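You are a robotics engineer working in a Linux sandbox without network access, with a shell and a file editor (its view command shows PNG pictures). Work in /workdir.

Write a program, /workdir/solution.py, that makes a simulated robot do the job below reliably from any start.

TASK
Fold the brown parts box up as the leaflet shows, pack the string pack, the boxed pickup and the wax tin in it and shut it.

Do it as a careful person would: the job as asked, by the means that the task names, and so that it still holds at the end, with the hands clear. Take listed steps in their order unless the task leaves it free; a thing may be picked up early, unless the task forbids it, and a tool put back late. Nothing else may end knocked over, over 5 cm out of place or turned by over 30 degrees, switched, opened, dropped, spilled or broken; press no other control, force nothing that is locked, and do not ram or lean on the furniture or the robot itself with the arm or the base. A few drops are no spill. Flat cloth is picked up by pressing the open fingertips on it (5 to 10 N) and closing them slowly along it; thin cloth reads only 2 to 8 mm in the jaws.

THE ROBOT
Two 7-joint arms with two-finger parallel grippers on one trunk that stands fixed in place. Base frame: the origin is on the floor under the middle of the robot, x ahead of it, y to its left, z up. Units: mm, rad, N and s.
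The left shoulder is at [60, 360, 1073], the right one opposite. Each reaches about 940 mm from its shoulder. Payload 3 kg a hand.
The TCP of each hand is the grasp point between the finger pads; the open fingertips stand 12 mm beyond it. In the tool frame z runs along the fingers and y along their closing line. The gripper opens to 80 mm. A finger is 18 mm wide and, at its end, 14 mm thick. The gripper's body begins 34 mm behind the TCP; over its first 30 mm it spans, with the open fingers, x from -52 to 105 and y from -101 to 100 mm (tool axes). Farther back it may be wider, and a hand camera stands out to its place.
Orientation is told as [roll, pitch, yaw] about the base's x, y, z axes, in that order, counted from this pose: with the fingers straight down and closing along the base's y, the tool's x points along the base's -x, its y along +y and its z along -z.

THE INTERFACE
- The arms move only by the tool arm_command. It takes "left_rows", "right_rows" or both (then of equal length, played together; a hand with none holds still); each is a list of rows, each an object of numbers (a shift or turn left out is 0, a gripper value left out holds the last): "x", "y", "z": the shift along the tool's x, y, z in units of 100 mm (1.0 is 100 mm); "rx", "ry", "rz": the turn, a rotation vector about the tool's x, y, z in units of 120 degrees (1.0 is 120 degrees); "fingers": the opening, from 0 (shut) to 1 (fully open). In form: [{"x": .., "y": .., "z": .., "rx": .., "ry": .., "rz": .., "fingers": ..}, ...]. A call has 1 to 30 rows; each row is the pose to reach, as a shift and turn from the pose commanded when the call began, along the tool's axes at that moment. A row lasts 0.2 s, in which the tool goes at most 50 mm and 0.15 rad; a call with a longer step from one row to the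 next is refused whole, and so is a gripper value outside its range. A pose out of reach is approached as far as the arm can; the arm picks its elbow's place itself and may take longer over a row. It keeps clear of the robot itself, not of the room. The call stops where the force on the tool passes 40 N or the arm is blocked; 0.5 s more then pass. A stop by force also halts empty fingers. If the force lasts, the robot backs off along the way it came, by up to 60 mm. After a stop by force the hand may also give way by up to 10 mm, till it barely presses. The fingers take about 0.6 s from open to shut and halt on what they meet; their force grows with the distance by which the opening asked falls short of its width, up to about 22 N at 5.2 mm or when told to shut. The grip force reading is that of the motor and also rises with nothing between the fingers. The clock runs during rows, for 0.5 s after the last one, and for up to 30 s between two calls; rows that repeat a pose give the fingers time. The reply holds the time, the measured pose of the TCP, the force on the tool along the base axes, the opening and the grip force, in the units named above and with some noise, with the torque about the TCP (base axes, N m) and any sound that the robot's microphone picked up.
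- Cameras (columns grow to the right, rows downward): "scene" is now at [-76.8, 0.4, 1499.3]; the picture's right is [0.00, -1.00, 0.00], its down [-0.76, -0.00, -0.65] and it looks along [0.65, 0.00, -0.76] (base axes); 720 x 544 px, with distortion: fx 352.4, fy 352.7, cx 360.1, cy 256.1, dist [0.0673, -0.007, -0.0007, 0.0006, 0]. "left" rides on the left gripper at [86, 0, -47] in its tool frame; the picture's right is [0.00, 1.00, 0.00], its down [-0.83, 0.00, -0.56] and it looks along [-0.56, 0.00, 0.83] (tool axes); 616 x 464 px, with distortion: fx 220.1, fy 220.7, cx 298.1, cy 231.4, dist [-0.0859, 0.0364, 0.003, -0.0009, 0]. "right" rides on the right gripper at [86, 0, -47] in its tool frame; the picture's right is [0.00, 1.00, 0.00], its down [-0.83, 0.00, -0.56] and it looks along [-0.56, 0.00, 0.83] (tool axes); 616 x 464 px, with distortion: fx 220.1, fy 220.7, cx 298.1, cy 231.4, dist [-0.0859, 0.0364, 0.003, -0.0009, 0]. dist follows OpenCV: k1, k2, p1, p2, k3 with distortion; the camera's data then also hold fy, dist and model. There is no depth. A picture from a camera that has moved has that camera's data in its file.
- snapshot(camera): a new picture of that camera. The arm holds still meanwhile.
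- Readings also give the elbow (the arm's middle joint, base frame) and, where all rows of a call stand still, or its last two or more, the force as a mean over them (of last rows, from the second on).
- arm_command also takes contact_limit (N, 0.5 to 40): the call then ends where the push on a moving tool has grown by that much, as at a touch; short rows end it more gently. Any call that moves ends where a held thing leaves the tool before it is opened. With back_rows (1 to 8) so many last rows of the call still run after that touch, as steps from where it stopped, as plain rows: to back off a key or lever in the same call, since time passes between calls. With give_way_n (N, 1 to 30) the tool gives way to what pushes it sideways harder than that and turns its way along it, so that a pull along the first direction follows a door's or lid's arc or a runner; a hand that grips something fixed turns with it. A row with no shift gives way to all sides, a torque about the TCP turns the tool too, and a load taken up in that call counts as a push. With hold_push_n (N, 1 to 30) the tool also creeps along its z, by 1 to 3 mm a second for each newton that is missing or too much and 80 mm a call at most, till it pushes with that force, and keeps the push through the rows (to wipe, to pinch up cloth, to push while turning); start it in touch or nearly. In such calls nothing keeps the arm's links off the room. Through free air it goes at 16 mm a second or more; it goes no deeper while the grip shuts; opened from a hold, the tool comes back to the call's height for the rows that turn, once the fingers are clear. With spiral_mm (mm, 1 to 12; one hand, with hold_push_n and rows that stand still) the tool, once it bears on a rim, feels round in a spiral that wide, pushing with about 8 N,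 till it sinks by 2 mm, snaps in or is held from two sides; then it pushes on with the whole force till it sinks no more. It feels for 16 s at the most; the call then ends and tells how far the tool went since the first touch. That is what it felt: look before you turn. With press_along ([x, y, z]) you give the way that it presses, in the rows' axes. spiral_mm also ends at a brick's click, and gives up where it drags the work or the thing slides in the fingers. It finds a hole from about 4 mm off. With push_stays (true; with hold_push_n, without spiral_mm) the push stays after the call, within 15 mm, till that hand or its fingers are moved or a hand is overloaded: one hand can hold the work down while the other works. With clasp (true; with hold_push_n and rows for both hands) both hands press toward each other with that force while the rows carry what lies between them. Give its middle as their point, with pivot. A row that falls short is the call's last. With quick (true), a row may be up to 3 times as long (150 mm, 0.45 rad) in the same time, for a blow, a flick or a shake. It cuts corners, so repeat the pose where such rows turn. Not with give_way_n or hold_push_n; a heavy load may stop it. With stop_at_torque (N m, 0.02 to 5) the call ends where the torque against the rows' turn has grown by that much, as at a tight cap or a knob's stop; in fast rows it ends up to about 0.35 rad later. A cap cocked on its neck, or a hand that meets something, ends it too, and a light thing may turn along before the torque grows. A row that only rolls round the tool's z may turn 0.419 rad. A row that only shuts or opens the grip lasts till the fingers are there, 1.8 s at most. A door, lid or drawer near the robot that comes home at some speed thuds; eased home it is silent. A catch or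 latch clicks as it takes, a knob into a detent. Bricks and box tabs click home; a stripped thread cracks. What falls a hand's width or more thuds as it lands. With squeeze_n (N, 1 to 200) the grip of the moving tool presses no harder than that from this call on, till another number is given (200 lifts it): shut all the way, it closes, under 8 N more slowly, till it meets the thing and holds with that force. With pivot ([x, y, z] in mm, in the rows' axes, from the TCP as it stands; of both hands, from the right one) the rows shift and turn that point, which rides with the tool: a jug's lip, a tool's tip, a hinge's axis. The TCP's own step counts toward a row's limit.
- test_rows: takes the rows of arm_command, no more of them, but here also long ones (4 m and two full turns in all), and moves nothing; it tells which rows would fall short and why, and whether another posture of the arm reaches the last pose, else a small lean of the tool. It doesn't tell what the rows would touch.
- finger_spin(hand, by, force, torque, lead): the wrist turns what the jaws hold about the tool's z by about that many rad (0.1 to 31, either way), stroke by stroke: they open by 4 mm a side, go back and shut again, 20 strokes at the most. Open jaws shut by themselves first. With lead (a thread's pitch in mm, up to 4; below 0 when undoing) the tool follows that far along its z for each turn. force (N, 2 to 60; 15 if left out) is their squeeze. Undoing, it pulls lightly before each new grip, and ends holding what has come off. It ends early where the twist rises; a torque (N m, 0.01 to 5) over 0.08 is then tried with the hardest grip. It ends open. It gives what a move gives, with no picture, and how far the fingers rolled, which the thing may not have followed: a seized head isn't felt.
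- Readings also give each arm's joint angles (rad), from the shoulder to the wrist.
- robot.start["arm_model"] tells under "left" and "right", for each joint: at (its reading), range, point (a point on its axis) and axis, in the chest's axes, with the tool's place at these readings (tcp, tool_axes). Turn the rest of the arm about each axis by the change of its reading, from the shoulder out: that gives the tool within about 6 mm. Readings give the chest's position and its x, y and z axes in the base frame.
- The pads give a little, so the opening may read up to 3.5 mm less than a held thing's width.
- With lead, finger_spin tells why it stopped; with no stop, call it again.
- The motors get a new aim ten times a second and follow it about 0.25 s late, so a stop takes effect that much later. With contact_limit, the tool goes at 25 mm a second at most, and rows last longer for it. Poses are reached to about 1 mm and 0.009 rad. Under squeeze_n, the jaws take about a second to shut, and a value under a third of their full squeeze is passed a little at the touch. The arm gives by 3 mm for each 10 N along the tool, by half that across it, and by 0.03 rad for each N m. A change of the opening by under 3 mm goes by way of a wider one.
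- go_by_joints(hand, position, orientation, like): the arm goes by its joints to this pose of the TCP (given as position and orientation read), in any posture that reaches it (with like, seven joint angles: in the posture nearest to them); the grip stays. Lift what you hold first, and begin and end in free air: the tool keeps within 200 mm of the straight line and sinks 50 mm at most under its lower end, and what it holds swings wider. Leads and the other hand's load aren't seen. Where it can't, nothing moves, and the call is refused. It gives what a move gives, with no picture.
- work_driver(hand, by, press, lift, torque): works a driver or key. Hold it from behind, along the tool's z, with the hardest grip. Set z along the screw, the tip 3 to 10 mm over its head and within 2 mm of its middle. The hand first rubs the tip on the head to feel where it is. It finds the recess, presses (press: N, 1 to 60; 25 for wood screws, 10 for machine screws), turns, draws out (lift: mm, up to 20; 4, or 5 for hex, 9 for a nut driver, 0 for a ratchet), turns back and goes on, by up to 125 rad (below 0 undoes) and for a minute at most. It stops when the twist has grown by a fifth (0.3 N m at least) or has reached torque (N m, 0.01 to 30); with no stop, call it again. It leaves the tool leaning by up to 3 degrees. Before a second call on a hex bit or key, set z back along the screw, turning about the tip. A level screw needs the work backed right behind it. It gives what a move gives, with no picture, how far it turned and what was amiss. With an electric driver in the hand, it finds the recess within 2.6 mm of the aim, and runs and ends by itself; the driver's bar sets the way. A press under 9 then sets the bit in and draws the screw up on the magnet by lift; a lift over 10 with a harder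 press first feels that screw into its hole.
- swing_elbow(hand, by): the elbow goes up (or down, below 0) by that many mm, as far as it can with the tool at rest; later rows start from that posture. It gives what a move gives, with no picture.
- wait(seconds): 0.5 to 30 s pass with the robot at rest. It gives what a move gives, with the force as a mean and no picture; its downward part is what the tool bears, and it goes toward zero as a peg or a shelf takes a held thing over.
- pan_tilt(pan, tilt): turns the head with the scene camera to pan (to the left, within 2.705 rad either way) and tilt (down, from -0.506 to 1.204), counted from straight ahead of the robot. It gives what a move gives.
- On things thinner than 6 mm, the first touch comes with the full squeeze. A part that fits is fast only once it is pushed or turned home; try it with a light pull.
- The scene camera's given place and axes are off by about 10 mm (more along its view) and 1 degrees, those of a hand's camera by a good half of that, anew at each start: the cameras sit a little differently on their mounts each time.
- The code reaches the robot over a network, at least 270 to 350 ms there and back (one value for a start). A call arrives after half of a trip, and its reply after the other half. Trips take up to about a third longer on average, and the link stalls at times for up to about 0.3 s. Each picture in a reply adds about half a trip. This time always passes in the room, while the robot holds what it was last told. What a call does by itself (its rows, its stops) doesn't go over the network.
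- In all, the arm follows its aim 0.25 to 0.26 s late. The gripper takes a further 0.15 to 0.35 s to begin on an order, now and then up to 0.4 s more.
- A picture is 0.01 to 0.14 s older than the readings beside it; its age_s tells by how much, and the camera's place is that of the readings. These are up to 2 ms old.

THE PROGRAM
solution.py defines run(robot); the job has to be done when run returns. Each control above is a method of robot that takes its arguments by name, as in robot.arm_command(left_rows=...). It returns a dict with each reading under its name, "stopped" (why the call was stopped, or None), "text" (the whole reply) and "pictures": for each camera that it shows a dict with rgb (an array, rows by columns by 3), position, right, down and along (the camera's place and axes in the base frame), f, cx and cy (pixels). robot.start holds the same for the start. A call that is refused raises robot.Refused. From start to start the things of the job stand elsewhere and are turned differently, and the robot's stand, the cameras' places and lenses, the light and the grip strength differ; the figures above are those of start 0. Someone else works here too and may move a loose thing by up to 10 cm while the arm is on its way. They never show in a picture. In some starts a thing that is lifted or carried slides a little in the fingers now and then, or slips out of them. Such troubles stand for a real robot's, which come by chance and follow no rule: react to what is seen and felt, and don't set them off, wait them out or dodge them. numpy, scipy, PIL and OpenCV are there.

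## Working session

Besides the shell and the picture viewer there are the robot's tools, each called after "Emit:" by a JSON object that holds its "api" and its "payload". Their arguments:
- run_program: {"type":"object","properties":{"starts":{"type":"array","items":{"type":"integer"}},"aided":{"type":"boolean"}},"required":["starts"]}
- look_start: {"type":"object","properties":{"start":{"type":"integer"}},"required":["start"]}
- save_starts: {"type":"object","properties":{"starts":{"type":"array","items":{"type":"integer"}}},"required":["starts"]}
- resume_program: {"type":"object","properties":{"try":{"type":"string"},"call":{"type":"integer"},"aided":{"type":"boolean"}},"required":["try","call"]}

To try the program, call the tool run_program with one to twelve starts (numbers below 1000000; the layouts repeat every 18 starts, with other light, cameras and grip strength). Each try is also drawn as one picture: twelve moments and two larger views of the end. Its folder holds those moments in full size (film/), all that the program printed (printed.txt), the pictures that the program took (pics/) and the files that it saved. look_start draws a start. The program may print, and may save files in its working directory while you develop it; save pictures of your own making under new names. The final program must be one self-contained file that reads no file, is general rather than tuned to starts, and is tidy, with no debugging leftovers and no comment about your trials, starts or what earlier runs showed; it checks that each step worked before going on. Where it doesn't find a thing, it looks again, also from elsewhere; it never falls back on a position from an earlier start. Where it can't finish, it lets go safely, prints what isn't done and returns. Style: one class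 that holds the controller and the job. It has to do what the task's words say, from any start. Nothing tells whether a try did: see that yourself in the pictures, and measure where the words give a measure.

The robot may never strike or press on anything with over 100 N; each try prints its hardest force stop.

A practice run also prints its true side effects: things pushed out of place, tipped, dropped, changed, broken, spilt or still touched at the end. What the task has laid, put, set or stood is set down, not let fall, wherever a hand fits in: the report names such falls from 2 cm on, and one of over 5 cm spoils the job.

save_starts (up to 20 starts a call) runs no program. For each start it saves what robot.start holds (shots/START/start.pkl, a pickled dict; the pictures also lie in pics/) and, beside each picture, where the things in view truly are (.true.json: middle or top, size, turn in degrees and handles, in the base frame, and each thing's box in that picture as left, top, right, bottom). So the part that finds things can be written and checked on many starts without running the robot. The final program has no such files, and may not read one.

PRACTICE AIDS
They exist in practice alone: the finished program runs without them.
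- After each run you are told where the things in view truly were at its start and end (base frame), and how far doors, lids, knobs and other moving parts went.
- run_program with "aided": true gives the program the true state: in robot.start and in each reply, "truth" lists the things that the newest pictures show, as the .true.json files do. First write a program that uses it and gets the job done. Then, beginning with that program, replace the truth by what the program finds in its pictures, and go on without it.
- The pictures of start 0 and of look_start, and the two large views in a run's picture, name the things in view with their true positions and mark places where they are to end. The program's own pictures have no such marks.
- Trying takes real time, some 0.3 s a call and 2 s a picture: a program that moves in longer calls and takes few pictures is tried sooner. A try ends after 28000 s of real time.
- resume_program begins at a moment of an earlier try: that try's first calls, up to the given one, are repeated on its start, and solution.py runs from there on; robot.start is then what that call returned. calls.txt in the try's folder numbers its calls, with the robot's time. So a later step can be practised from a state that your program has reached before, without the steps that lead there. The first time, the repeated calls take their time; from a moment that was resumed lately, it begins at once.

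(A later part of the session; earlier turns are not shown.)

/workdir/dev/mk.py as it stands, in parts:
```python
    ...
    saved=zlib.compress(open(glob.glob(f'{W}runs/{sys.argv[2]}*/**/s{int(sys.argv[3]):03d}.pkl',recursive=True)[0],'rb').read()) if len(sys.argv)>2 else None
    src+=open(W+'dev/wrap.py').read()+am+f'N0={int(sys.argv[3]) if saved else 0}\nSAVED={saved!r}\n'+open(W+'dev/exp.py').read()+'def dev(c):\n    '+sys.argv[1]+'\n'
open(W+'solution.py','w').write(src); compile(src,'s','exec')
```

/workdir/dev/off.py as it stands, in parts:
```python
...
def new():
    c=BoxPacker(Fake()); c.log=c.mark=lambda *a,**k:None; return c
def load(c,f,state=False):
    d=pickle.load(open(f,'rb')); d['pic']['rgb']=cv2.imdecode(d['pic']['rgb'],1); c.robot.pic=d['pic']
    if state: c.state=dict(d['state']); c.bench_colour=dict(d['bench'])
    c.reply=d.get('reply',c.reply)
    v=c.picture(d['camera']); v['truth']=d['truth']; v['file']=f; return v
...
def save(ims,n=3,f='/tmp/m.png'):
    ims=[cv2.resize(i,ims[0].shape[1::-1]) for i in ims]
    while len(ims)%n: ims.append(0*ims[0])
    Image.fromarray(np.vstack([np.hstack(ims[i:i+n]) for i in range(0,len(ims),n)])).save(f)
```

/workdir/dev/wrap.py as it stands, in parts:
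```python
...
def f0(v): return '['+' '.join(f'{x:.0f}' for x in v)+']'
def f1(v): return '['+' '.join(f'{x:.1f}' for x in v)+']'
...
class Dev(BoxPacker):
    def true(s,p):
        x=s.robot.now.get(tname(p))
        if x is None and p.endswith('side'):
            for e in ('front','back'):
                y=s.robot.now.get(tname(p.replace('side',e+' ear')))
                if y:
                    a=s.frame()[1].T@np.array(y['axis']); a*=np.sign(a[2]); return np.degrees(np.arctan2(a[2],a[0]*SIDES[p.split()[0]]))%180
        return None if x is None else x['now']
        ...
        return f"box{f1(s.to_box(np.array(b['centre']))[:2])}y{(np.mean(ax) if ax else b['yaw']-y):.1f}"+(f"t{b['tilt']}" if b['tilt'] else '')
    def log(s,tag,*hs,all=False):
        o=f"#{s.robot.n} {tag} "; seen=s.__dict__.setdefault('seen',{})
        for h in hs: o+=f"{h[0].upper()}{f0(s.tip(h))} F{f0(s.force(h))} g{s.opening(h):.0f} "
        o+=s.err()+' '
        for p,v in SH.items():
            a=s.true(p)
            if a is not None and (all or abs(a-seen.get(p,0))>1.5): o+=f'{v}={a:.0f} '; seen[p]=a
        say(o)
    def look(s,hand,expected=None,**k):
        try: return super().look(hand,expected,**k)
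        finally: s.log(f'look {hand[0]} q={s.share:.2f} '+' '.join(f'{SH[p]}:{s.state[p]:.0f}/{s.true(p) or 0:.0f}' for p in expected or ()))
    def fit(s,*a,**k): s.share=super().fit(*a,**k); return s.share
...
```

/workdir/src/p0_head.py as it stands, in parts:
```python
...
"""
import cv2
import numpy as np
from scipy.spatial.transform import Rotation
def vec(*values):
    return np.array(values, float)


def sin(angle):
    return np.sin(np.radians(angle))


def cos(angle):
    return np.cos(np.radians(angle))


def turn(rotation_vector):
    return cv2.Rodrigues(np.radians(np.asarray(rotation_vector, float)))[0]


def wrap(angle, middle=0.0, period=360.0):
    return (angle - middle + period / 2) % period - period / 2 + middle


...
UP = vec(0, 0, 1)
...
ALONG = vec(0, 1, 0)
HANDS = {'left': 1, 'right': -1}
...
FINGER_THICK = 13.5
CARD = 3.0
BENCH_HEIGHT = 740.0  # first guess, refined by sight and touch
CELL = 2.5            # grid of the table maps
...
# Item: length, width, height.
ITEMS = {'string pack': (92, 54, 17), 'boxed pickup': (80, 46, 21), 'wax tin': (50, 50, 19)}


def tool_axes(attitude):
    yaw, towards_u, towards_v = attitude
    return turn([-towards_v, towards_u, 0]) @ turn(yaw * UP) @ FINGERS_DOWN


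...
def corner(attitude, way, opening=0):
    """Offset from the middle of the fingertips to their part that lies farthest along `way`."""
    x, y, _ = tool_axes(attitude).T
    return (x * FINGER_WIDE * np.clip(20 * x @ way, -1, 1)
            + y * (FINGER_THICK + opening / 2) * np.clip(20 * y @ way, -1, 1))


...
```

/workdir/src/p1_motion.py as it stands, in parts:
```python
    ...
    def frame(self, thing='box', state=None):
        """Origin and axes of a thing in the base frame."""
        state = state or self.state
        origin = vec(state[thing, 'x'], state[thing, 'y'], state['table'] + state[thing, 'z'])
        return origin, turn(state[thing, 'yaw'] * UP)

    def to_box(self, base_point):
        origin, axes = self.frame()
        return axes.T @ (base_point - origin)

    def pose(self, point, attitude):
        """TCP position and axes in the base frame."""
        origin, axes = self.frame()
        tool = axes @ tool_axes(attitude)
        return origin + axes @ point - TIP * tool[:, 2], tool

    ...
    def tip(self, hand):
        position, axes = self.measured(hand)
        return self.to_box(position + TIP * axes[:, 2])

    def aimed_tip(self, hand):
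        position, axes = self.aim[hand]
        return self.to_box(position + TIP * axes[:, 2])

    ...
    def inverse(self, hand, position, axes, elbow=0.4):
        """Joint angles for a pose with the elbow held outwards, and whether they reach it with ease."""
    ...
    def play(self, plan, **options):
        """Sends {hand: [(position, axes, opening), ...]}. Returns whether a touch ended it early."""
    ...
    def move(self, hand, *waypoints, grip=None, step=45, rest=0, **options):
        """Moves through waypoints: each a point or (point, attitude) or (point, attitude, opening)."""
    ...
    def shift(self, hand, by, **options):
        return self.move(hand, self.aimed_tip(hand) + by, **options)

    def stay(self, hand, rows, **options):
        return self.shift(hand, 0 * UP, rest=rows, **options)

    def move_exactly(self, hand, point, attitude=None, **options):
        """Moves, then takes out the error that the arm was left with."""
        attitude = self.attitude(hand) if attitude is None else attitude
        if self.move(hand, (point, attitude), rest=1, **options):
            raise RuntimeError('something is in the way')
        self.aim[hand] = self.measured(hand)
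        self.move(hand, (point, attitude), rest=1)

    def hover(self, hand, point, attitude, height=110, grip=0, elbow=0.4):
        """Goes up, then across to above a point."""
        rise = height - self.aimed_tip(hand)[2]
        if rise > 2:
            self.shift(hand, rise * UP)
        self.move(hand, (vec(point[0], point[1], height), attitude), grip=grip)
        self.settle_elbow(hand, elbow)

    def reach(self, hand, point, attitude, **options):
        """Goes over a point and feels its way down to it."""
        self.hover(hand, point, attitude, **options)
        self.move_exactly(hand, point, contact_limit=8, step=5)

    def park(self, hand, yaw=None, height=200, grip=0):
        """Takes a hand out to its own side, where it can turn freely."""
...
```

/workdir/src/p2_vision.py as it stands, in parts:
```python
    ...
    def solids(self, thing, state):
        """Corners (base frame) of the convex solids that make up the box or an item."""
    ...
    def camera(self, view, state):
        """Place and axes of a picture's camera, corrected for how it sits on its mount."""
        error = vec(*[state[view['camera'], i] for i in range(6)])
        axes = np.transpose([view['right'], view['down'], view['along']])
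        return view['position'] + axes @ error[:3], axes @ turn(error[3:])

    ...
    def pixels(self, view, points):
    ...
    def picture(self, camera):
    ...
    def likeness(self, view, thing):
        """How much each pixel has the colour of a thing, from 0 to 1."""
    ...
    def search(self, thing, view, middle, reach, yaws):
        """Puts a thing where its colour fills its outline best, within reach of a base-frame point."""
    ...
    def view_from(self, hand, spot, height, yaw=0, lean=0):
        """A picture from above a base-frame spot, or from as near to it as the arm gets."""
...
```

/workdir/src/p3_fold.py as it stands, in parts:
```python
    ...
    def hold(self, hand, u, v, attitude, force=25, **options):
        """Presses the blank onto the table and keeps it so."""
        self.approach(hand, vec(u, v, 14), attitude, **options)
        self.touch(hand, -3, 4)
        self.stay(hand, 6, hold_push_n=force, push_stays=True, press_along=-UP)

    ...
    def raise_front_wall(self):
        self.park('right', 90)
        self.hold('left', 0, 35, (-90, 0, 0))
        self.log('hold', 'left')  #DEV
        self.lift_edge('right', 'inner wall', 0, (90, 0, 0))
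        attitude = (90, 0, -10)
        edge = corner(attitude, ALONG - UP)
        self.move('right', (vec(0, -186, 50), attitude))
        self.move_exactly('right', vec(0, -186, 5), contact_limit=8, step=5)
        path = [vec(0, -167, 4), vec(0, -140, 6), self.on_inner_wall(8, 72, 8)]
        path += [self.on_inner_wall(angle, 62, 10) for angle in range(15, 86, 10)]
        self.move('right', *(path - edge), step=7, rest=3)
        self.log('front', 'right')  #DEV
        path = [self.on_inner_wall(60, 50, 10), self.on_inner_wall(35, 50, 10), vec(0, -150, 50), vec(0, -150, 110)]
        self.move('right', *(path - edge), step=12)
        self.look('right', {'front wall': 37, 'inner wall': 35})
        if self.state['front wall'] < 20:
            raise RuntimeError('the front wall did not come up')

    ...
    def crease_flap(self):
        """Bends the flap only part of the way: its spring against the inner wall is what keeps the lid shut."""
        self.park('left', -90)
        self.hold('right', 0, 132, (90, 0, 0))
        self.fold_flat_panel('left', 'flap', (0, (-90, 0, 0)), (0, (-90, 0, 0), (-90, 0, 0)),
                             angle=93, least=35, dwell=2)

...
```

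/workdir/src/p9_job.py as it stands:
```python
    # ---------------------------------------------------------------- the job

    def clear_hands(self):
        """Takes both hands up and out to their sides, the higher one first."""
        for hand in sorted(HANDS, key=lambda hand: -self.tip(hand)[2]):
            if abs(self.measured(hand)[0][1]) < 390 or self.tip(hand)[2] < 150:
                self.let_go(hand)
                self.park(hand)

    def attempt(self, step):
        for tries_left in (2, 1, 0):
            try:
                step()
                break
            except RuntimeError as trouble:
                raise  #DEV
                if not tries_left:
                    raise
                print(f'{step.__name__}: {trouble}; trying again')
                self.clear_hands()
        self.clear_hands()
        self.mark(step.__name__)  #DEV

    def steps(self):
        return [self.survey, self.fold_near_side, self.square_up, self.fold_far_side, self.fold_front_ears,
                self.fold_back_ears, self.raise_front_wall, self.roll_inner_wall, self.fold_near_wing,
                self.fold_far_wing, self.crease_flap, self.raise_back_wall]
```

View /tmp/m.png

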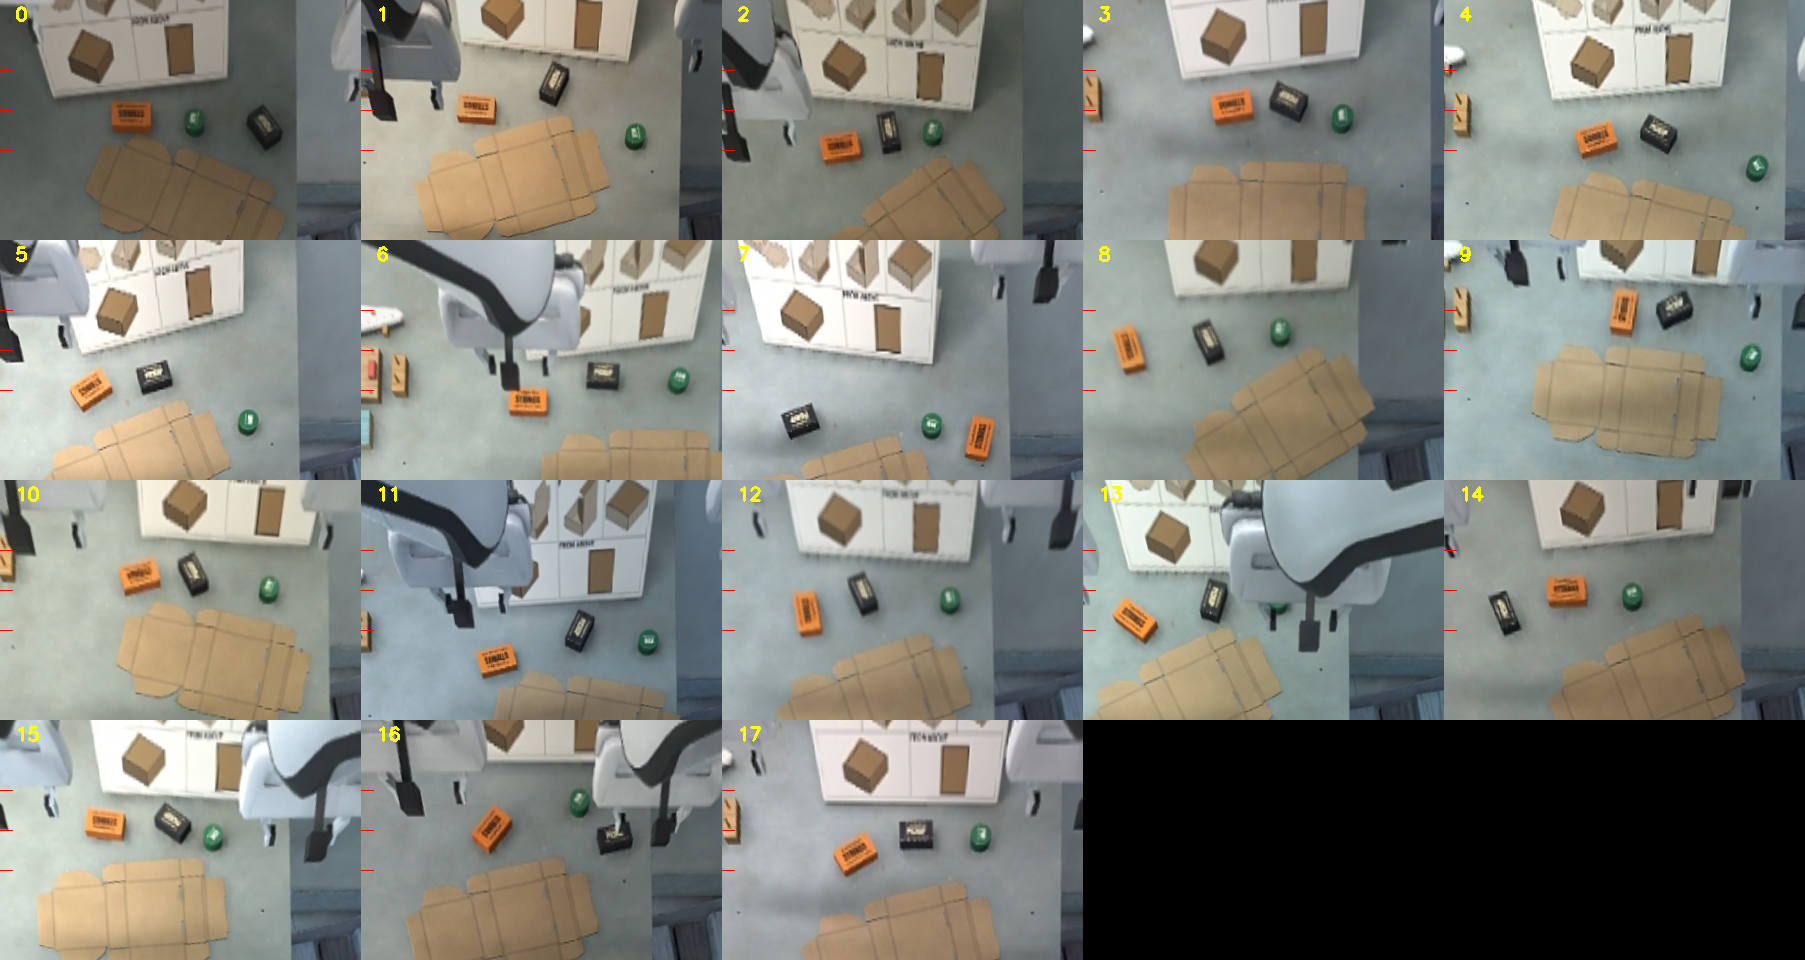

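```bash
cd /workdir && cat > /tmp/a.py <<'EOF'
from off import *
c=new(); v=load(c,W+'runs/039_start2/v009.pkl'); c.state=pickle.load(open(W+'runs/039_start2/s050.pkl','rb'))['state']
im=v['rgb'][60:240,270:470]
m=(v['colour'][...,2]>np.log(165)).astype(np.uint8); m[:,:300]=0; m[:,460:]=0; m[230:]=0
cs=cv2.findContours(m,0,2)[0]; cc=max(cs,key=cv2.contourArea); q=cv2.approxPolyDP(cv2.convexHull(cc),5,True)[:,0].astype(float); print(q)
K=np.array([[v['f'],0,v['cx']],[0,v['fy'],v['cy']],[0,0,1]]); r=cv2.undistortPoints(q[:,None],K,np.array(v['dist']))[:,0]
eye,ax=c.camera(v,c.state); R=np.c_[r,np.ones(len(r))]@ax.T; o=np.argsort(q[:,1]); R=R[o]
at=lambda r,z:eye+r*(z-eye[2])/r[2]
b=[at(r,742) for r in R[2:]]; w=np.linalg.norm(b[0]-b[1]); print(b,w)
for z in range(900,1040,20): t=[at(r,z) for r in R[:2]]; print(z,t,round(np.linalg.norm(t[0]-t[1])))
Image.fromarray(cv2.resize(im,None,fx=4,fy=4)).save('/tmp/m.png')
print(c.arms['left']['range'],c.arms['left']['point'],c.arms['left']['tcp'])
EOF
dev/py /tmp/a.py; cat dev/ev2.py | head -20
```

```text
[[300. 131.]
 [397. 136.]
 [390. 215.]
 [300. 210.]]
[array([826.4, 273.5, 742. ]), array([ 797.8, -105. ,  742. ])] 379.5679717253967
900 [array([1193.9,  301.2,  900. ]), array([1149.2, -142.6,  900. ])] 446
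920 [array([1151.2,  291.2,  920. ]), array([1108. , -137.7,  920. ])] 431
940 [array([1108.5,  281.2,  940. ]), array([1066.8, -132.9,  940. ])] 416
960 [array([1065.8,  271.1,  960. ]), array([1025.6, -128.1,  960. ])] 401
980 [array([1023.1,  261.1,  980. ]), array([ 984.4, -123.3,  980. ])] 386
1000 [array([ 980.5,  251.1, 1000. ]), array([ 943.2, -118.4, 1000. ])] 371
1020 [array([ 937.8,  241.1, 1020. ]), array([ 902. , -113.6, 1020. ])] 357
[[-2.86234, 2.86234], [-1.72788, 1.72788], [-2.86234, 2.86234], [0.10472, 3.03687], [-2.86234, 2.86234], [-0.57596, 3.12414], [-3.64774, 2.07694]] [[60.0, 360.0, 0.0], [60.0, 360.0, 0.0], [74.0, 358.8, 315.7], [155.9, 349.5, 312.0], [511.7, 309.2, 150.6], [511.7, 309.2, 150.6], [599.1, 299.3, 43.6]] [599.1, 299.3, -56.4]
from model import *
def ikf(h,lay,tip,o,want=.4):
    q=A(0,.3,want,2.1,0,.8,0); p0,Ra=fk(h,q)[:2]; B=rot('z',lay[2]); R=B@O(*o); p=A(lay[0],lay[1],740)+B@A(*tip)-TIP*R[:,2]
    o0=unO(Ra,h); o1=unO(R,h)
    for w in list(np.linspace(0,1,8))+[1]*6:
        t,Rt,P,Ax=fk(h,q); J=np.r_[np.cross(Ax,t-P).T/300,Ax.T]; J[:,2]=0
        e=np.r_[(p0+(p-p0)*w-t)/300,Rot.from_matrix(O(*(o0+(o1-o0)*w))@Rt.T).as_rotvec()]
        q+=J.T@np.linalg.solve(J@J.T+1e-3*np.eye(6),e)
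    return q,np.linalg.norm(e)
def ev2(name,L,R,lays,wl=.4,wr=.4,pr=True):
    o=[];c=[]
    for lay in lays:
        qa,ea=ikf('left',lay,*L,wl); qb,eb=ikf('right',lay,*R,wr); fl=''
        for h,q,e in(('left',qa,ea),('right',qb,eb)):
            m=np.minimum(q-M[h]['range'][:,0],M[h]['range'][:,1]-q)
            if e>.01: fl+=h[0].upper()+'!'
            elif m.min()<.12: fl+=h[0]+str(m.argmin()+1)
            elif q[3]<.75: fl+=h[0]+'~'
        c.append(clear(qa,qb)-(50 if fl else 0)); o.append(f'{clear(qa,qb):.0f}{fl}')
    if pr: print(f'{name:14s}',' '.join(f'{x:>5s}' for x in o))
```

```bash
cd /workdir && for r in 031 032; do echo == $r; cut -c1-150 runs/$r*/printed.txt | tail -n 32; done; sed -n '/def dev/,$p' runs/032*/solution.py | head -5; tail -n 4 runs/032*/solution.py | cut -c1-300
```

```text
== 031
  posture [0.1 -0.0 -0.3 2.5 1.1 1.1 -0.9] [-0.6 -0.0 0.4 2.5 1.1 1.2 -0.9] [0.1 -0.0 -0.3 2.5 1.1 1.2 -0.9] None
#15 stop R[-0 -81 40] F[-0.6 -0.2 0.3] box[0 0 1]y2t0 Ls=91 Rs=90 LFe=90 RFe=90 F=89 T=84 I=95 Lw=95 Rw=93 Fl=50 
#17 lid (42, 0) L[-1 206 105] F[-0.3 0.6 0.0] box[0 0 1]y2t0 
#19 lid (70, 3) L[-1 128 140] F[-0.3 0.4 -0.5] box[-0 -1 2]y2t0 Lid=3 
#21 lid (88, 8) L[-1 92 101] F[-0.6 -0.7 0.5] box[1 -1 2]y2t0 LBe=96 B=90 Lid=6 
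#23 lid (88, 25) L[-1 69 83] F[0.7 1.0 2.5] box[2 -1 1]y2t0 RBe=96 Lid=22 
#25 lid (88, 40) L[-1 56 68] F[-0.6 1.2 1.9] box[2 -1 1]y2t0 Lid=37 
#27 lid (88, 48) L[-2 52 63] F[0.5 0.8 2.6] box[1 -1 1]y2t0 Lid=45 
#29 lid (88, 56) L[-2 51 59] F[-1.0 3.2 3.5] box[1 -1 1]y2t0 Lid=52 
#32 lid L[-2 43 57] F[-0.4 0.1 2.0] box[-1 -12 1]y2t0 Lid=57 
#33  box[-1 -12 1]y2t0 Ls=91 Rs=90 LFe=90 RFe=90 LBe=96 RBe=96 F=90 T=84 I=95 B=91 Lid=57 Lw=94 Fl=49 
#34 tuck R[0 -88 68] F[-0.3 -0.1 -0.4] L[-2 43 57] F[0.3 0.9 1.2] box[-1 -13 1]y2t0 
#35 tuck R[0 -78 67] F[0.4 -0.5 -0.1] L[-2 43 57] F[-0.2 -0.2 1.4] box[-1 -13 1]y2t0 
#36 tuck R[0 -72 67] F[0.8 -3.2 -0.8] L[-2 44 58] F[-1.0 3.2 5.1] box[-1 -13 1]y2t0 Lid=55 Fl=57 
#38 lid L[-1 46 60] F[-4.8 8.1 15.0] R[1 -74 67] F[2.3 -8.1 -2.9] box[-0 -13 1]y2t0 Fl=52 
#40 lid L[-1 46 61] F[-6.2 13.3 20.8] R[2 -77 66] F[2.3 -13.0 -4.3] box[1 -13 1]y2t0 Lid=58 Fl=47 
#42 lid L[0 49 59] F[-6.3 20.5 19.9] R[2 -80 67] F[0.3 -22.2 0.1] box[-0 -9 1]y2t0 LBe=90 RBe=90 B=88 Lid=80 Fl=-43 
#45 lid L[-1 44 47] F[0.3 0.5 4.2] box[-0 -9 1]y2t0 Lid=86 Fl=-22 
#47 lid L[-1 43 46] F[-2.2 1.1 6.3] box[-0 -8 1]y2t0 B=90 Lid=89 Fl=-10 
#49 lid L[-1 43 47] F[-3.5 3.7 15.9] box[-0 -8 1]y2t0 
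#53 end box[0 -20 1]y2t0 Ls=90 Rs=90 LFe=90 RFe=90 F=90 T=84 I=95 Lid=58 Lw=94 Rw=92 Fl=-3 
#55 end box[0 -20 1]y2t0 Ls=90 Rs=90 LFe=90 RFe=90 F=89 T=84 I=96 Lid=58 Lw=94 Rw=92 Fl=-3 
== 032
#3 lid 25 L[-1 69 73] F[-0.2 1.4 1.8] box[1 -0 1]y2t0 Ls=91 Rs=90 LFe=90 LBe=96 RBe=96 F=90 T=84 I=95 B=91 Lid=26 Lw=95 Rw=93 
#5 lid 45 L[0 52 62] F[-1.3 1.8 1.7] box[1 -0 2]y2t0 Lid=44 Fl=50 
#7 lid 57 L[0 50 61] F[-1.4 5.8 4.7] box[2 -2 1]y2t0 Lid=52 
#9 lid 66 L[1 50 64] F[-2.6 12.6 14.6] box[2 -2 1]y2t0 Lid=55 Fl=37 
#10 ready box[1 -4 1]y1t0 Ls=91 Rs=90 LFe=90 LBe=96 RBe=96 F=90 T=84 I=95 B=91 Lid=58 Lw=94 Rw=93 Fl=59 
#11 tuck R[0 -81 77] F[-0.7 -2.7 -1.5] L[0 47 59] F[0.4 3.3 5.6] box[2 -4 1]y2t0 Lid=60 Fl=79 
#12 tuck R[0 -76 71] F[0.8 -3.2 -1.9] L[-0 47 59] F[-1.1 2.7 5.1] box[2 -4 1]y2t0 Fl=89 
#13 tuck R[0 -67 68] F[-1.2 -3.4 -0.6] L[-0 47 59] F[0.1 3.4 4.5] box[2 -4 1]y2t0 Fl=102 
#14 tuck R[1 -67 64] F[-0.4 -2.3 -0.3] L[-0 47 58] F[1.5 1.7 2.4] box[2 -3 1]y2t0 Fl=100 
#16 lid L[0 46 60] F[-2.0 6.8 12.8] R[1 -69 62] F[0.8 -3.8 -4.8] box[2 -6 1]y2t0 Lid=62 Fl=102 
#18 lid L[2 45 61] F[0.2 2.1 9.7] R[1 -68 61] F[-0.5 -2.3 -3.2] box[3 -7 1]y1t0 B=89 Lid=74 Fl=113 
#21 lid L[0 44 49] F[-0.2 -0.1 2.3] box[2 -8 1]y1t0 LBe=90 RBe=90 B=87 Lid=87 Fl=91 
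#23 lid L[-1 44 45] F[0.8 0.3 1.6] box[1 -7 1]y1t0 Lid=95 Fl=85 
#25 lid L[-1 43 46] F[-0.4 -0.4 5.6] box[2 -7 1]y1t0 
#29 end box[1 -5 1]y1t0 Ls=90 Rs=90 LFe=90 F=90 T=83 I=96 B=88 Lid=95 Lw=94 Rw=93 Fl=84 
#31 end box[1 -5 1]y1t0 Ls=90 Rs=90 LFe=90 F=90 T=83 I=96 B=88 Lid=95 Lw=94 Rw=93 Fl=84 
def run(robot):
    c=C(robot)
    try: c.snap('right'); shut1(c); shut2(c)
    except Stop: c.log('STOP','left','right',all=True)
```

```bash
cd /workdir
cat > src/p4_pack.py <<'EOF'
    # ---------------------------------------------------------------- packing

    def place_of(self, item):
        """An item's foot point and turn in the box frame."""
        return self.to_box(self.frame(item)[0]), self.state[item, 'yaw'] - self.state['box', 'yaw']

    def expect(self, item, point, yaw):
        origin, axes = self.frame()
        x, y, _ = origin + axes @ point
        self.state.update({(item, 'x'): x, (item, 'y'): y, (item, 'z'): point[2],
                           (item, 'yaw'): yaw + self.state['box', 'yaw']})

    def spot(self, item, view, reach):
        """Looks for an item within reach of where it is expected. Tells whether it is there."""
        before = dict(self.state)
        length, width, _ = ITEMS[item]
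        score = self.search(item, view, self.frame(item)[0], reach, range(0, 180, 180 if length == width else 5))
        share = self.fit(item, [view], {}, spans=(9, 6, 4, 3) if view['camera'] in HANDS else (3, 2))
        self.log(f'spot {item} {score:.2f} {share:.2f} {self.item_error(item)}')  #DEV
        if score < 0.45:
            self.state = before
        return score >= 0.45

    def find_item(self, item):
        """Searches the whole table: with the head first, then with each hand from high above."""
        self.expect(item, self.to_box(vec(650, 30, self.state['table'])), 0)
        if self.spot(item, self.picture('scene'), 400):
            return
        for hand, side in HANDS.items():
            view = self.view_from(hand, vec(620, 130 * side), 330, lean=15)
            self.park(hand)
            if self.spot(item, view, 400):
                return
        raise RuntimeError(f'the {item} is not in sight')

    def choose_grip(self, item, hands):
        """Hand, point, attitude and lengthwise lean to take an item across its width.

        The hand's body is to stay off the table, the box and the leaflet that leans behind the items.
        """
        foot, item_yaw = self.place_of(item)
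        length, width, _ = ITEMS[item]
        away = self.frame()[1][0]
        options = []
        for hand, swing, lean in product(hands, range(0, 360, 30 if length == width else 180), range(-40, 41, 8)):
            yaw = wrap(item_yaw + swing, -60 * HANDS[hand])
            lengthwise, crosswise, _ = turn(yaw * UP).T
            tilt = -7 * (crosswise @ away) ** 3 * (foot[0] > 100)
            attitude = vec(yaw, *(lean * lengthwise + tilt * crosswise)[:2])
            point = foot + UP * max(6, 1.5 - corner(attitude, -UP, width + 18)[2])
            body = point + BODY @ tool_axes(attitude).T
            u, v, z = body.T
            on_leaflet = ((body - foot) @ away - 0.6 * z).max() - 45
            on_box = np.min([95 - np.abs(u), v + 85, 240 - v, np.interp(v, (90, 130, 220), (52, 100, 155)) - z], 0).max()
            cost = (abs(lean) + 60 * (lean != 0) + 2 * max(0, 25 - z.min()) + max(0, on_leaflet) + 4 * max(0, on_box)
                    + abs(yaw + 30 * HANDS[hand]) / 30 - HANDS[hand] * self.frame(item)[0][1] / 30)
            if z.min() > 6:
                options.append((cost, hand, point, attitude, lean))
        for _, hand, point, attitude, lean in sorted(options, key=lambda option: option[0]):
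            if self.inverse(hand, *self.pose(point, attitude))[1]:
                return hand, point, attitude, lean
        raise RuntimeError(f'the {item} is out of reach')

    def take(self, item):
        """Grips an item, looking again on the way down. Returns the hand and its lengthwise lean."""
        self.find_item(item)
        hand, point, attitude, lean = self.choose_grip(item, HANDS)
        self.log(f'grip {item} {hand} {point} {attitude} {lean}')  #DEV
        self.park(hand, attitude[0], grip=80)
        self.move(hand, (point + 170 * UP, attitude))
        for height in (90, 50, 50, 50):
            self.move(hand, (point + height * UP, attitude), rest=1)
            if not self.spot(item, self.picture(hand), 150):
                raise RuntimeError(f'the {item} is no longer there')
            aimed = point
            hand, point, attitude, lean = self.choose_grip(item, [hand])
            if height == 50 and np.linalg.norm(point - aimed) < 6:
                break
        self.move_exactly(hand, point + 25 * UP, attitude, grip=ITEMS[item][1] + 18, contact_limit=5, step=5)
        if self.move(hand, point, contact_limit=4, step=3) and self.tip(hand)[2] > point[2] + 3:
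            raise RuntimeError(f'the fingers do not get down beside the {item}')
        self.stay(hand, 7, grip=0)
        self.log(f'gripped {self.opening(hand):.1f}', hand)  #DEV
        self.check_held(hand, item)
        return hand, lean

    def check_held(self, hand, item):
        if not -6 < self.opening(hand) - ITEMS[item][1] < 4:
            raise RuntimeError(f'the {item} is not between the fingers')

    def carry(self, hand, item, *waypoints):
        self.move(hand, *waypoints, step=20)
        self.check_held(hand, item)

    def set_down(self, hand, item, point):
        """Lowers a held item till it rests, and opens the fingers no wider than needed."""
        blocked = self.move(hand, point + 7 * UP, contact_limit=4, step=4)
        if blocked and self.tip(hand)[2] > point[2] + 12:
            return False
        if not blocked:
            self.move(hand, point - 5 * UP, contact_limit=3, step=1.5)
        self.log('down', hand)  #DEV
        self.stay(hand, 6, grip=ITEMS[item][1] + 5)
        self.shift(hand, 22 * UP, step=8)
        return True

    def bring_nearer(self, hand, item):
        """Puts an item that only a leaning hand could reach on a free spot where an upright one can."""
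        foot = self.place_of(item)[0]
        shoulder = self.to_box(vec(*self.arms[hand]['point'][0][:2], self.state['table']))
        others = [self.place_of(other)[0] for other in ITEMS if other != item]

        def cost(by):
            spot = foot + by
            crowding = [110 - np.linalg.norm(spot - other) for other in others]
            limits = [np.linalg.norm(spot - shoulder) - 765, 190 - spot[0], by[0], *crowding]
            return np.linalg.norm(by) + 5 * np.maximum(limits, 0).sum()

        by = min((vec(u, v, 0) for u, v in product(range(-150, 151, 10), repeat=2)), key=cost)
        point = self.aimed_tip(hand)
        self.carry(hand, item, point + 28 * UP, point + by + 28 * UP)
        if not self.set_down(hand, item, point + by):
            raise RuntimeError(f'there is no room to set the {item} down')
        self.park(hand)

    def put_in(self, hand, item):
        """Sets an item down where the fingers have room, then pushes it to its place."""
        yaw, landing, home = BERTHS[item]
        length, width, _ = ITEMS[item]
        landing, home, gripped = vec(*landing, CARD), vec(*home, CARD), self.aimed_tip(hand)
        depth = gripped[2] - self.place_of(item)[0][2]
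        attitude = vec(wrap(yaw, -20 * HANDS[hand], 180), 0, 0)
        beside = vec(max(gripped[0] - 40, 150), landing[1], 66 + depth)
        outside = [(gripped + 30 * UP, self.attitude(hand)), (beside, attitude)]
        self.carry(hand, item, *outside, (landing + (63 + depth) * UP, attitude))
        for _ in range(3):
            self.stay(hand, 1)
            view = self.look(hand)
            self.expect(item, self.tip(hand) - depth * UP, yaw)
            share = self.fit(item, [view], {(item, 'z'): 1, (item, 'yaw'): 1}, spans=(30, 20, 12, 8, 5))
            lengthwise = turn(yaw * UP)[:, 0]
            slid = lengthwise * ((self.place_of(item)[0] - self.tip(hand)) @ lengthwise)
            self.log(f'in hand {share:.2f} slid {slid} {self.item_error(item)}', hand)  #DEV
            point = landing - slid + depth * UP
            self.move_exactly(hand, point + 60 * UP, attitude)
            self.check_held(hand, item)
            if self.set_down(hand, item, point):
                break
            self.carry(hand, item, point + 63 * UP)
        else:
            raise RuntimeError(f'the {item} does not go down into the box')
        if (home != landing).any():
            way = (home - landing) / np.linalg.norm(home - landing)
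            behind = 5 * UP - way * (width / 2 + FINGER_THICK)
            self.move(hand, landing + 35 * UP, grip=0, rest=4)
            self.move_exactly(hand, landing + behind - 8 * way + 25 * UP)
            if self.move(hand, landing + behind - 8 * way, contact_limit=4, step=4):
                raise RuntimeError(f'the fingers do not get behind the {item}')
            self.move(hand, home + behind, contact_limit=5, step=3)
            self.shift(hand, -4 * way)
        self.expect(item, home, yaw)

    def is_packed(self, item):
        """Whether an item lies in the box, clear of where the lid's wings and flap come down."""
        u, v, _ = np.transpose([self.to_box(point) for point in self.solids(item, self.state)[0]])
        return np.abs(u).max() < 75 and v.min() > -57 and v.max() < 70

    def pack(self, item):
        hand, lean = self.take(item)
        if lean:
            self.bring_nearer(hand, item)
            hand, lean = self.take(item)
        self.put_in(hand, item)
        self.hover(hand, (15, 0), self.attitude(hand), 130, grip=80)
        self.stay(hand, 3)
        if not self.spot(item, self.look(hand), 80) or not self.is_packed(item):
            raise RuntimeError(f'the {item} is not in its place in the box')

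    def pack_string_pack(self):
        for item in ITEMS:
            self.find_item(item)
        self.pack('string pack')

    def pack_boxed_pickup(self):
        self.pack('boxed pickup')

    def pack_wax_tin(self):
        self.pack('wax tin')

EOF
cat > src/p5_shut.py <<'EOF'
    # ---------------------------------------------------------------- shutting

    def on_cover(self, angles, radius):
        """A point on the outer face of the lid or the flap, and the face's inward normal.

        The angles are those of the back wall, the lid and, for a point on the flap, the flap.
        """
        point, total = vec(0, 71.8, 1.5), 0
        for angle, length in zip(angles, (*(48.9, 132.8)[:len(angles) - 1], radius)):
            total += angle
            point = point + length * vec(0, cos(total), sin(total))
        inward = vec(0, -sin(total), cos(total))
        return point - inward * CARD / 2, inward

    def on_lid(self, lid, back=90):
        """The open hand astride the lid's crease: one finger leads the lid, the other backs the wall."""
        point, _ = self.on_cover((back, lid), 62)
        lean = np.interp(lid, (45, 64, 76, 92), (50, 36, 30, 6))
        opening = min(76, (74 - point[1]) / cos(lean) + max(0, 58 - lid))
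        return point + vec(0, cos(lean), -sin(lean)) * opening / 2, vec(0, 0, lean), opening

    def pushing_cover(self, angles, radius, attitude, opening=0):
        point, inward = self.on_cover(angles, radius)
        return point - corner(attitude, inward, opening), vec(*attitude), opening

    def inspect_cover(self, back, lid):
        """Measures the back wall, the lid and the flap from the side."""
        self.hover('left', (-70, 30), (0, 0, 0), 200, grip=80)
        self.stay('left', 1)
        self.look('left', {'back wall': back, 'lid': lid, 'flap': self.state['flap']})

    def swing_lid_over(self):
        """Brings the lid from behind the box to above it, while the other hand keeps the box from sliding."""
        attitude, back = (0, 0, 52), self.state['back wall']
        self.park('right', 90)
        self.reach('right', vec(0, -74.5, 46) - corner(TUCKING, ALONG), TUCKING)
        under = self.pushing_cover((back + self.state['lid'] - 7, 0), 142, attitude)
        self.hover('left', under[0] + 35 * ALONG, attitude, 230)
        self.move('left', under[0] + vec(0, 35, 35))
        self.move_exactly('left', under[0], contact_limit=5, step=5)
        self.log('under', 'left', 'right')  #DEV
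        path = [((back + 10, 0), 120, attitude), ((70, 3), 110, attitude), ((88, 8), 90, attitude, 70)]
        self.move('left', *[self.pushing_cover(*at) for at in path], self.on_lid(25), self.on_lid(40), grip=0, step=12)
        self.log('swung', 'left', 'right')  #DEV
        self.shift('right', -50 * ALONG)

    def tuck_flap(self):
        """Bends the flap in just far enough to pass behind the front wall, and lowers the lid with it."""
        flap = self.state['flap'] - 25
        self.move('left', *map(self.on_lid, (46, 52, 58, 64)), step=8)
        ready = self.pushing_cover((64, flap), 30, TUCKING)
        self.move('right', (vec(0, -130, ready[0][2] + 10), TUCKING), grip=0)
        self.move_exactly('right', ready[0])
        self.log('ready', 'left', 'right')  #DEV
        self.move('right', *[self.pushing_cover((64, angle), 27, TUCKING) for angle in np.linspace(flap, 104, 10)], rest=2)
        self.log('tucked', 'left', 'right')  #DEV
        together = {'left': [], 'right': []}
        for lid, radius in zip(np.linspace(64, 76, 13), np.linspace(27, 19, 13)):
            together['left'].append((*self.pose(*self.on_lid(lid)[:2]), None))
            together['right'].append((*self.pose(*self.pushing_cover((90, lid, 104), radius, TUCKING)[:2]), None))
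        self.play(together)
        self.log('entered', 'left', 'right')  #DEV
        self.shift('right', vec(0, -70, 10), step=8)
        self.log('left it', 'left', 'right')  #DEV

    def shut(self):
        self.inspect_cover(self.state['back wall'], self.state['lid'])
        self.swing_lid_over()
        self.tuck_flap()
        self.move('left', *[self.on_lid(lid)[:2] for lid in (80, 84, 88, 92)], step=4, rest=20)
        self.log('pressed', 'left')  #DEV
        self.shift('left', vec(0, 4, 8), step=3)
        self.state['flap'] = 88
        self.inspect_cover(90, 90)
        if self.state['back wall'] + self.state['lid'] < 175:
            raise RuntimeError('the lid does not stay shut')

EOF
python3 - <<'EOF'
p='src/p0_head.py'; s=open(p).read()
s=s.replace("import cv2\n","from itertools import product\n\nimport cv2\n")
s=s.replace("CARD = 3.0\n","""BODY = vec(*[(x, y * side, -46) for x, y in ((-52, 25), (-31, 101), (31, 101), (105, 25)) for side in (-1, 1)])
TUCKING = (90, 0, -35)  # attitude of the hand that works in front of the closing lid
CARD = 3.0
""")
s=s.replace("""'wax tin': (50, 50, 19)}
""","""'wax tin': (50, 50, 19)}
# Item in the box: its turn, where it is set down, where it ends.
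BERTHS = {'string pack': (90, (-20, 6), (-43, 6)), 'boxed pickup': (0, (30, 13), (30, 40)),
          'wax tin': (-55, (28, -21), (28, -21))}
""")
open(p,'w').write(s)
p='src/p5_shut.py'; s=open(p).read()
s=s.replace("self.pushing_cover((64, flap)","self.pushing_cover((90, 64, flap)").replace("self.pushing_cover((64, angle)","self.pushing_cover((90, 64, angle)")
open(p,'w').write(s)
p='src/p9_job.py'; s=open(p).read()
s=s.replace("self.raise_back_wall]","self.raise_back_wall, self.pack_string_pack,\n                self.pack_boxed_pickup, self.pack_wax_tin, self.shut]")
open(p,'w').write(s)
p='src/p3_fold.py'; s=open(p).read()
s=s.replace("self.hold('left', 0, 35, (-90, 0, 0))","self.hold('left', 0, 35, (-90, -4, 0))").replace("'inner wall', 0, (90, 0, 0))","'inner wall', 0, (90, -5, 0))")
s=s.replace("self.hold('right', 0, 132, (90, 0, 0))","self.hold('right', 0, 132, (90, -4, 0))").replace("'flap', (0, (-90, 0, 0)),","'flap', (0, (-90, -5, 0)),")
open(p,'w').write(s)
p='dev/wrap.py'; s=open(p).read()
s=s.replace("    def log(s,tag","""    def item_error(s,item):
        x=s.robot.now.get(item)
        if not x: return 'unseen'
        p,y=s.place_of(item); t=s.to_box(np.array(x['centre']))-UP*ITEMS[item][2]/2
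        return f"true{f0(t)} err{f1(t-p)}"+(f" y{wrap(x['yaw']-s.state[item,'yaw'],0,180):.0f}" if 'tin' not in item else '')+(f" tilt{x['tilt']}" if x['tilt'] else '')
    def log(s,tag""")
open(p,'w').write(s)
EOF
cat > /tmp/a.py <<'EOF'
from off import *
c=new()
for L in (25,40,46,52,58,64,68,72,76,80,84,88,92):
    p,a,g=c.on_lid(L); print(L,p,a[2],round(g,1), p+vec(0,cos(a[2]),-sin(a[2]))*g/2)
EOF
dev/py /tmp/a.py
```

```text
25 [ 0.  71.1 78.5] 50.0 75.1 [ 0.  95.2 49.7]
40 [ 0.  57.5 69.7] 50.0 76 [ 0.  81.9 40.6]
46 [ 0.  53.  65.8] 49.26315789473684 76 [ 0.  77.8 37. ]
52 [ 0.  50.8 63. ] 44.8421052631579 76 [ 0.  77.8 36.2]
58 [ 0.  47.  61.5] 40.421052631578945 70.9 [ 0.  74.  38.5]
64 [ 0.  45.4 58.1] 36.0 70.8 [ 0.  74.  37.3]
68 [ 0.  44.4 55.1] 34.0 71.3 [ 0.  74.  35.1]
72 [ 0.  43.6 52. ] 32.0 71.6 [ 0.  74.  33.1]
76 [ 0. 43. 49.] 30.0 71.6 [ 0.  74.  31.1]
80 [ 0.  42.5 48.6] 24.0 69.0 [ 0.  74.  34.6]
84 [ 0.  42.1 48. ] 18.0 67.0 [ 0.  74.  37.7]
88 [ 0.  41.9 47.2] 12.0 65.5 [ 0.  74.  40.4]
92 [ 0.  41.9 46.4] 6.0 64.6 [ 0. 74. 43.]
```

```bash
cd /workdir && cat > dev/items.py <<'EOF'
from off import *
import json,time
for i in map(int,sys.argv[1:]):
    c=new(); st=pickle.load(open(W+f'shots/{i}/start.pkl','rb')); c.robot.pic=st['pictures']['scene']; c.reply=st; v=c.picture('scene')
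    T={}
    for f in glob.glob(W+f'shots/{i}/**/*.true.json',recursive=True):
        d=json.load(open(f)); d=d if isinstance(d,list) else d.get('things',d)
        for x in d: T[x['name']]=x
    c.state['box','x']=T['brown parts box']['centre'][0]-20; c.state['box','y']=25; c.state['box','yaw']=4
    o=f'{i} '
    for it in ITEMS:
        c.expect(it,c.to_box(vec(650,30,740)),0)
        sc=c.search(it,v,c.frame(it)[0],400,range(0,180,5 if it!='wax tin' else 180)); q=c.fit(it,[v],{},spans=(3,2))
        e=np.linalg.norm(c.frame(it)[0][:2]-T[it]['centre'][:2])
        o+=f"| {sc:.2f} {q:.2f} e{e:.0f} y{wrap(c.state[it,'yaw']-T[it]['yaw'],0,180):.0f} "
        c.state[it,'x'],c.state[it,'y']=T[it]['centre'][:2]; c.state[it,'yaw']=T[it]['yaw']
        try: h,p,a,l=c.choose_grip(it,HANDS); o+=f'{h[0]} {a[0]:.0f} l{l} z{p[2]:.0f} '
        except RuntimeError: o+='UNREACH '
    print(o)
EOF
dev/py items.py $(seq 0 17)
```

```text
0 | 0.88 0.99 e9 y-1 l -94 l0 z8 | 0.38 0.19 e332 y67 r 32 l0 z6 | 0.73 0.89 e3 y10 l -14 l0 z6 
1 | 0.40 0.36 e17 y-2 l -97 l0 z8 | 0.50 0.53 e19 y1 l -208 l24 z6 | 0.78 1.00 e17 y-9 r 5 l0 z6 
2 | 0.84 0.90 e18 y0 l -84 l0 z7 | 0.50 0.00 e366 y69 l 7 l0 z6 | 0.71 0.87 e18 y17 r 9 l0 z6 
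3 | 0.90 0.96 e56 y2 l -86 l0 z7 | 0.52 0.67 e59 y-1 r 61 l0 z6 | 0.75 1.00 e64 y-8 r 4 l0 z6 
4 | 0.78 0.91 e17 y-2 l -76 l0 z7 | 0.63 0.77 e18 y-1 r 58 l0 z6 | 0.74 1.00 e18 y-30 r 26 l0 z6 
5 | 0.40 0.30 e36 y2 l -61 l0 z6 | 0.63 0.80 e33 y0 l -78 l0 z6 | 0.74 1.00 e36 y4 r -8 l0 z6 
6 | 0.71 0.60 e15 y1 l -95 l0 z8 | 0.65 0.00 e267 y-43 r 84 l0 z7 | 0.71 1.00 e15 y-73 r 9 l0 z6 
7 | 0.81 0.92 e16 y3 r -18 l0 z6 | 0.72 0.91 e681 y59 l -75 l0 z6 | 0.73 1.00 e17 y-75 r 11 l0 z6 
8 | 0.66 0.46 e49 y2 l 12 l0 z6 | 0.56 0.78 e43 y-1 l 21 l0 z6 | 0.68 0.76 e47 y12 l -106 l0 z7 
9 | 0.73 0.72 e28 y4 l -193 l24 z6 | 0.69 0.91 e406 y75 UNREACH | 0.74 1.00 e25 y30 r -4 l0 z6 
10 | 0.65 0.45 e18 y-1 l -78 l0 z7 | 0.61 0.85 e16 y-0 r 202 l24 z6 | 0.69 0.80 e14 y25 r 1 l0 z6 
11 | 0.76 0.64 e27 y-7 l -80 l0 z7 | 0.64 0.62 e289 y50 r -30 l0 z6 | 0.72 1.00 e18 y90 r 26 l0 z6 
12 | 0.82 0.90 e14 y2 l 4 l0 z6 | 0.78 0.97 e506 y-34 l 19 l0 z6 | 0.68 0.80 e10 y-9 r 5 l0 z6 
13 | 0.81 0.94 e29 y-1 l 49 l0 z6 | 0.71 0.87 e224 y15 l -21 l0 z6 | 0.32 0.00 e32 y-51 r 17 l0 z6 
14 | 0.81 0.94 e17 y1 l -92 l0 z8 | 0.52 0.79 e669 y66 l 18 l0 z6 | 0.76 0.93 e17 y70 l -14 l0 z6 
15 | 0.60 0.39 e22 y1 l -102 l0 z7 | 0.64 0.82 e21 y0 UNREACH | 0.73 1.00 e18 y38 r 18 l0 z6 
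16 | 0.86 0.95 e13 y2 l -44 l0 z6 | 0.73 0.89 e527 y-86 r 98 l0 z7 | 0.74 0.89 e16 y30 r 176 l16 z6 
17 | 0.74 0.87 e39 y3 l -64 l0 z6 | 0.58 0.81 e41 y2 l -92 l0 z7 | 0.76 0.87 e43 y3 r 23 l0 z6 
```

```bash
cd /workdir && cat > /tmp/a.py <<'EOF'
from off import *
import json
ims=[]
for i in (0,1,2,5,7,9,12,14,16):
    c=new(); st=pickle.load(open(W+f'shots/{i}/start.pkl','rb')); c.robot.pic=st['pictures']['scene']; c.reply=st; v=c.picture('scene')
    it='boxed pickup'; c.search(it,v,vec(650,30),400,range(0,180,5)); p=c.pixels(v,c.frame(it)[0])
    im=v['rgb'].copy(); cv2.circle(im,tuple(p.astype(int)),18,(255,0,0))
    L=(np.stack([c.likeness(v,k) for k in ('string pack','wax tin','boxed pickup')],-1)*255).astype(np.uint8)
    q=c.pixels(v,vec(650,30,740)).astype(int); sl=np.s_[q[1]-80:q[1]+130,q[0]-190:q[0]+190]
    ims+= [im[sl],L[sl]]
save(ims,4)
EOF
dev/py /tmp/a.py
```

```text
(no output)
```

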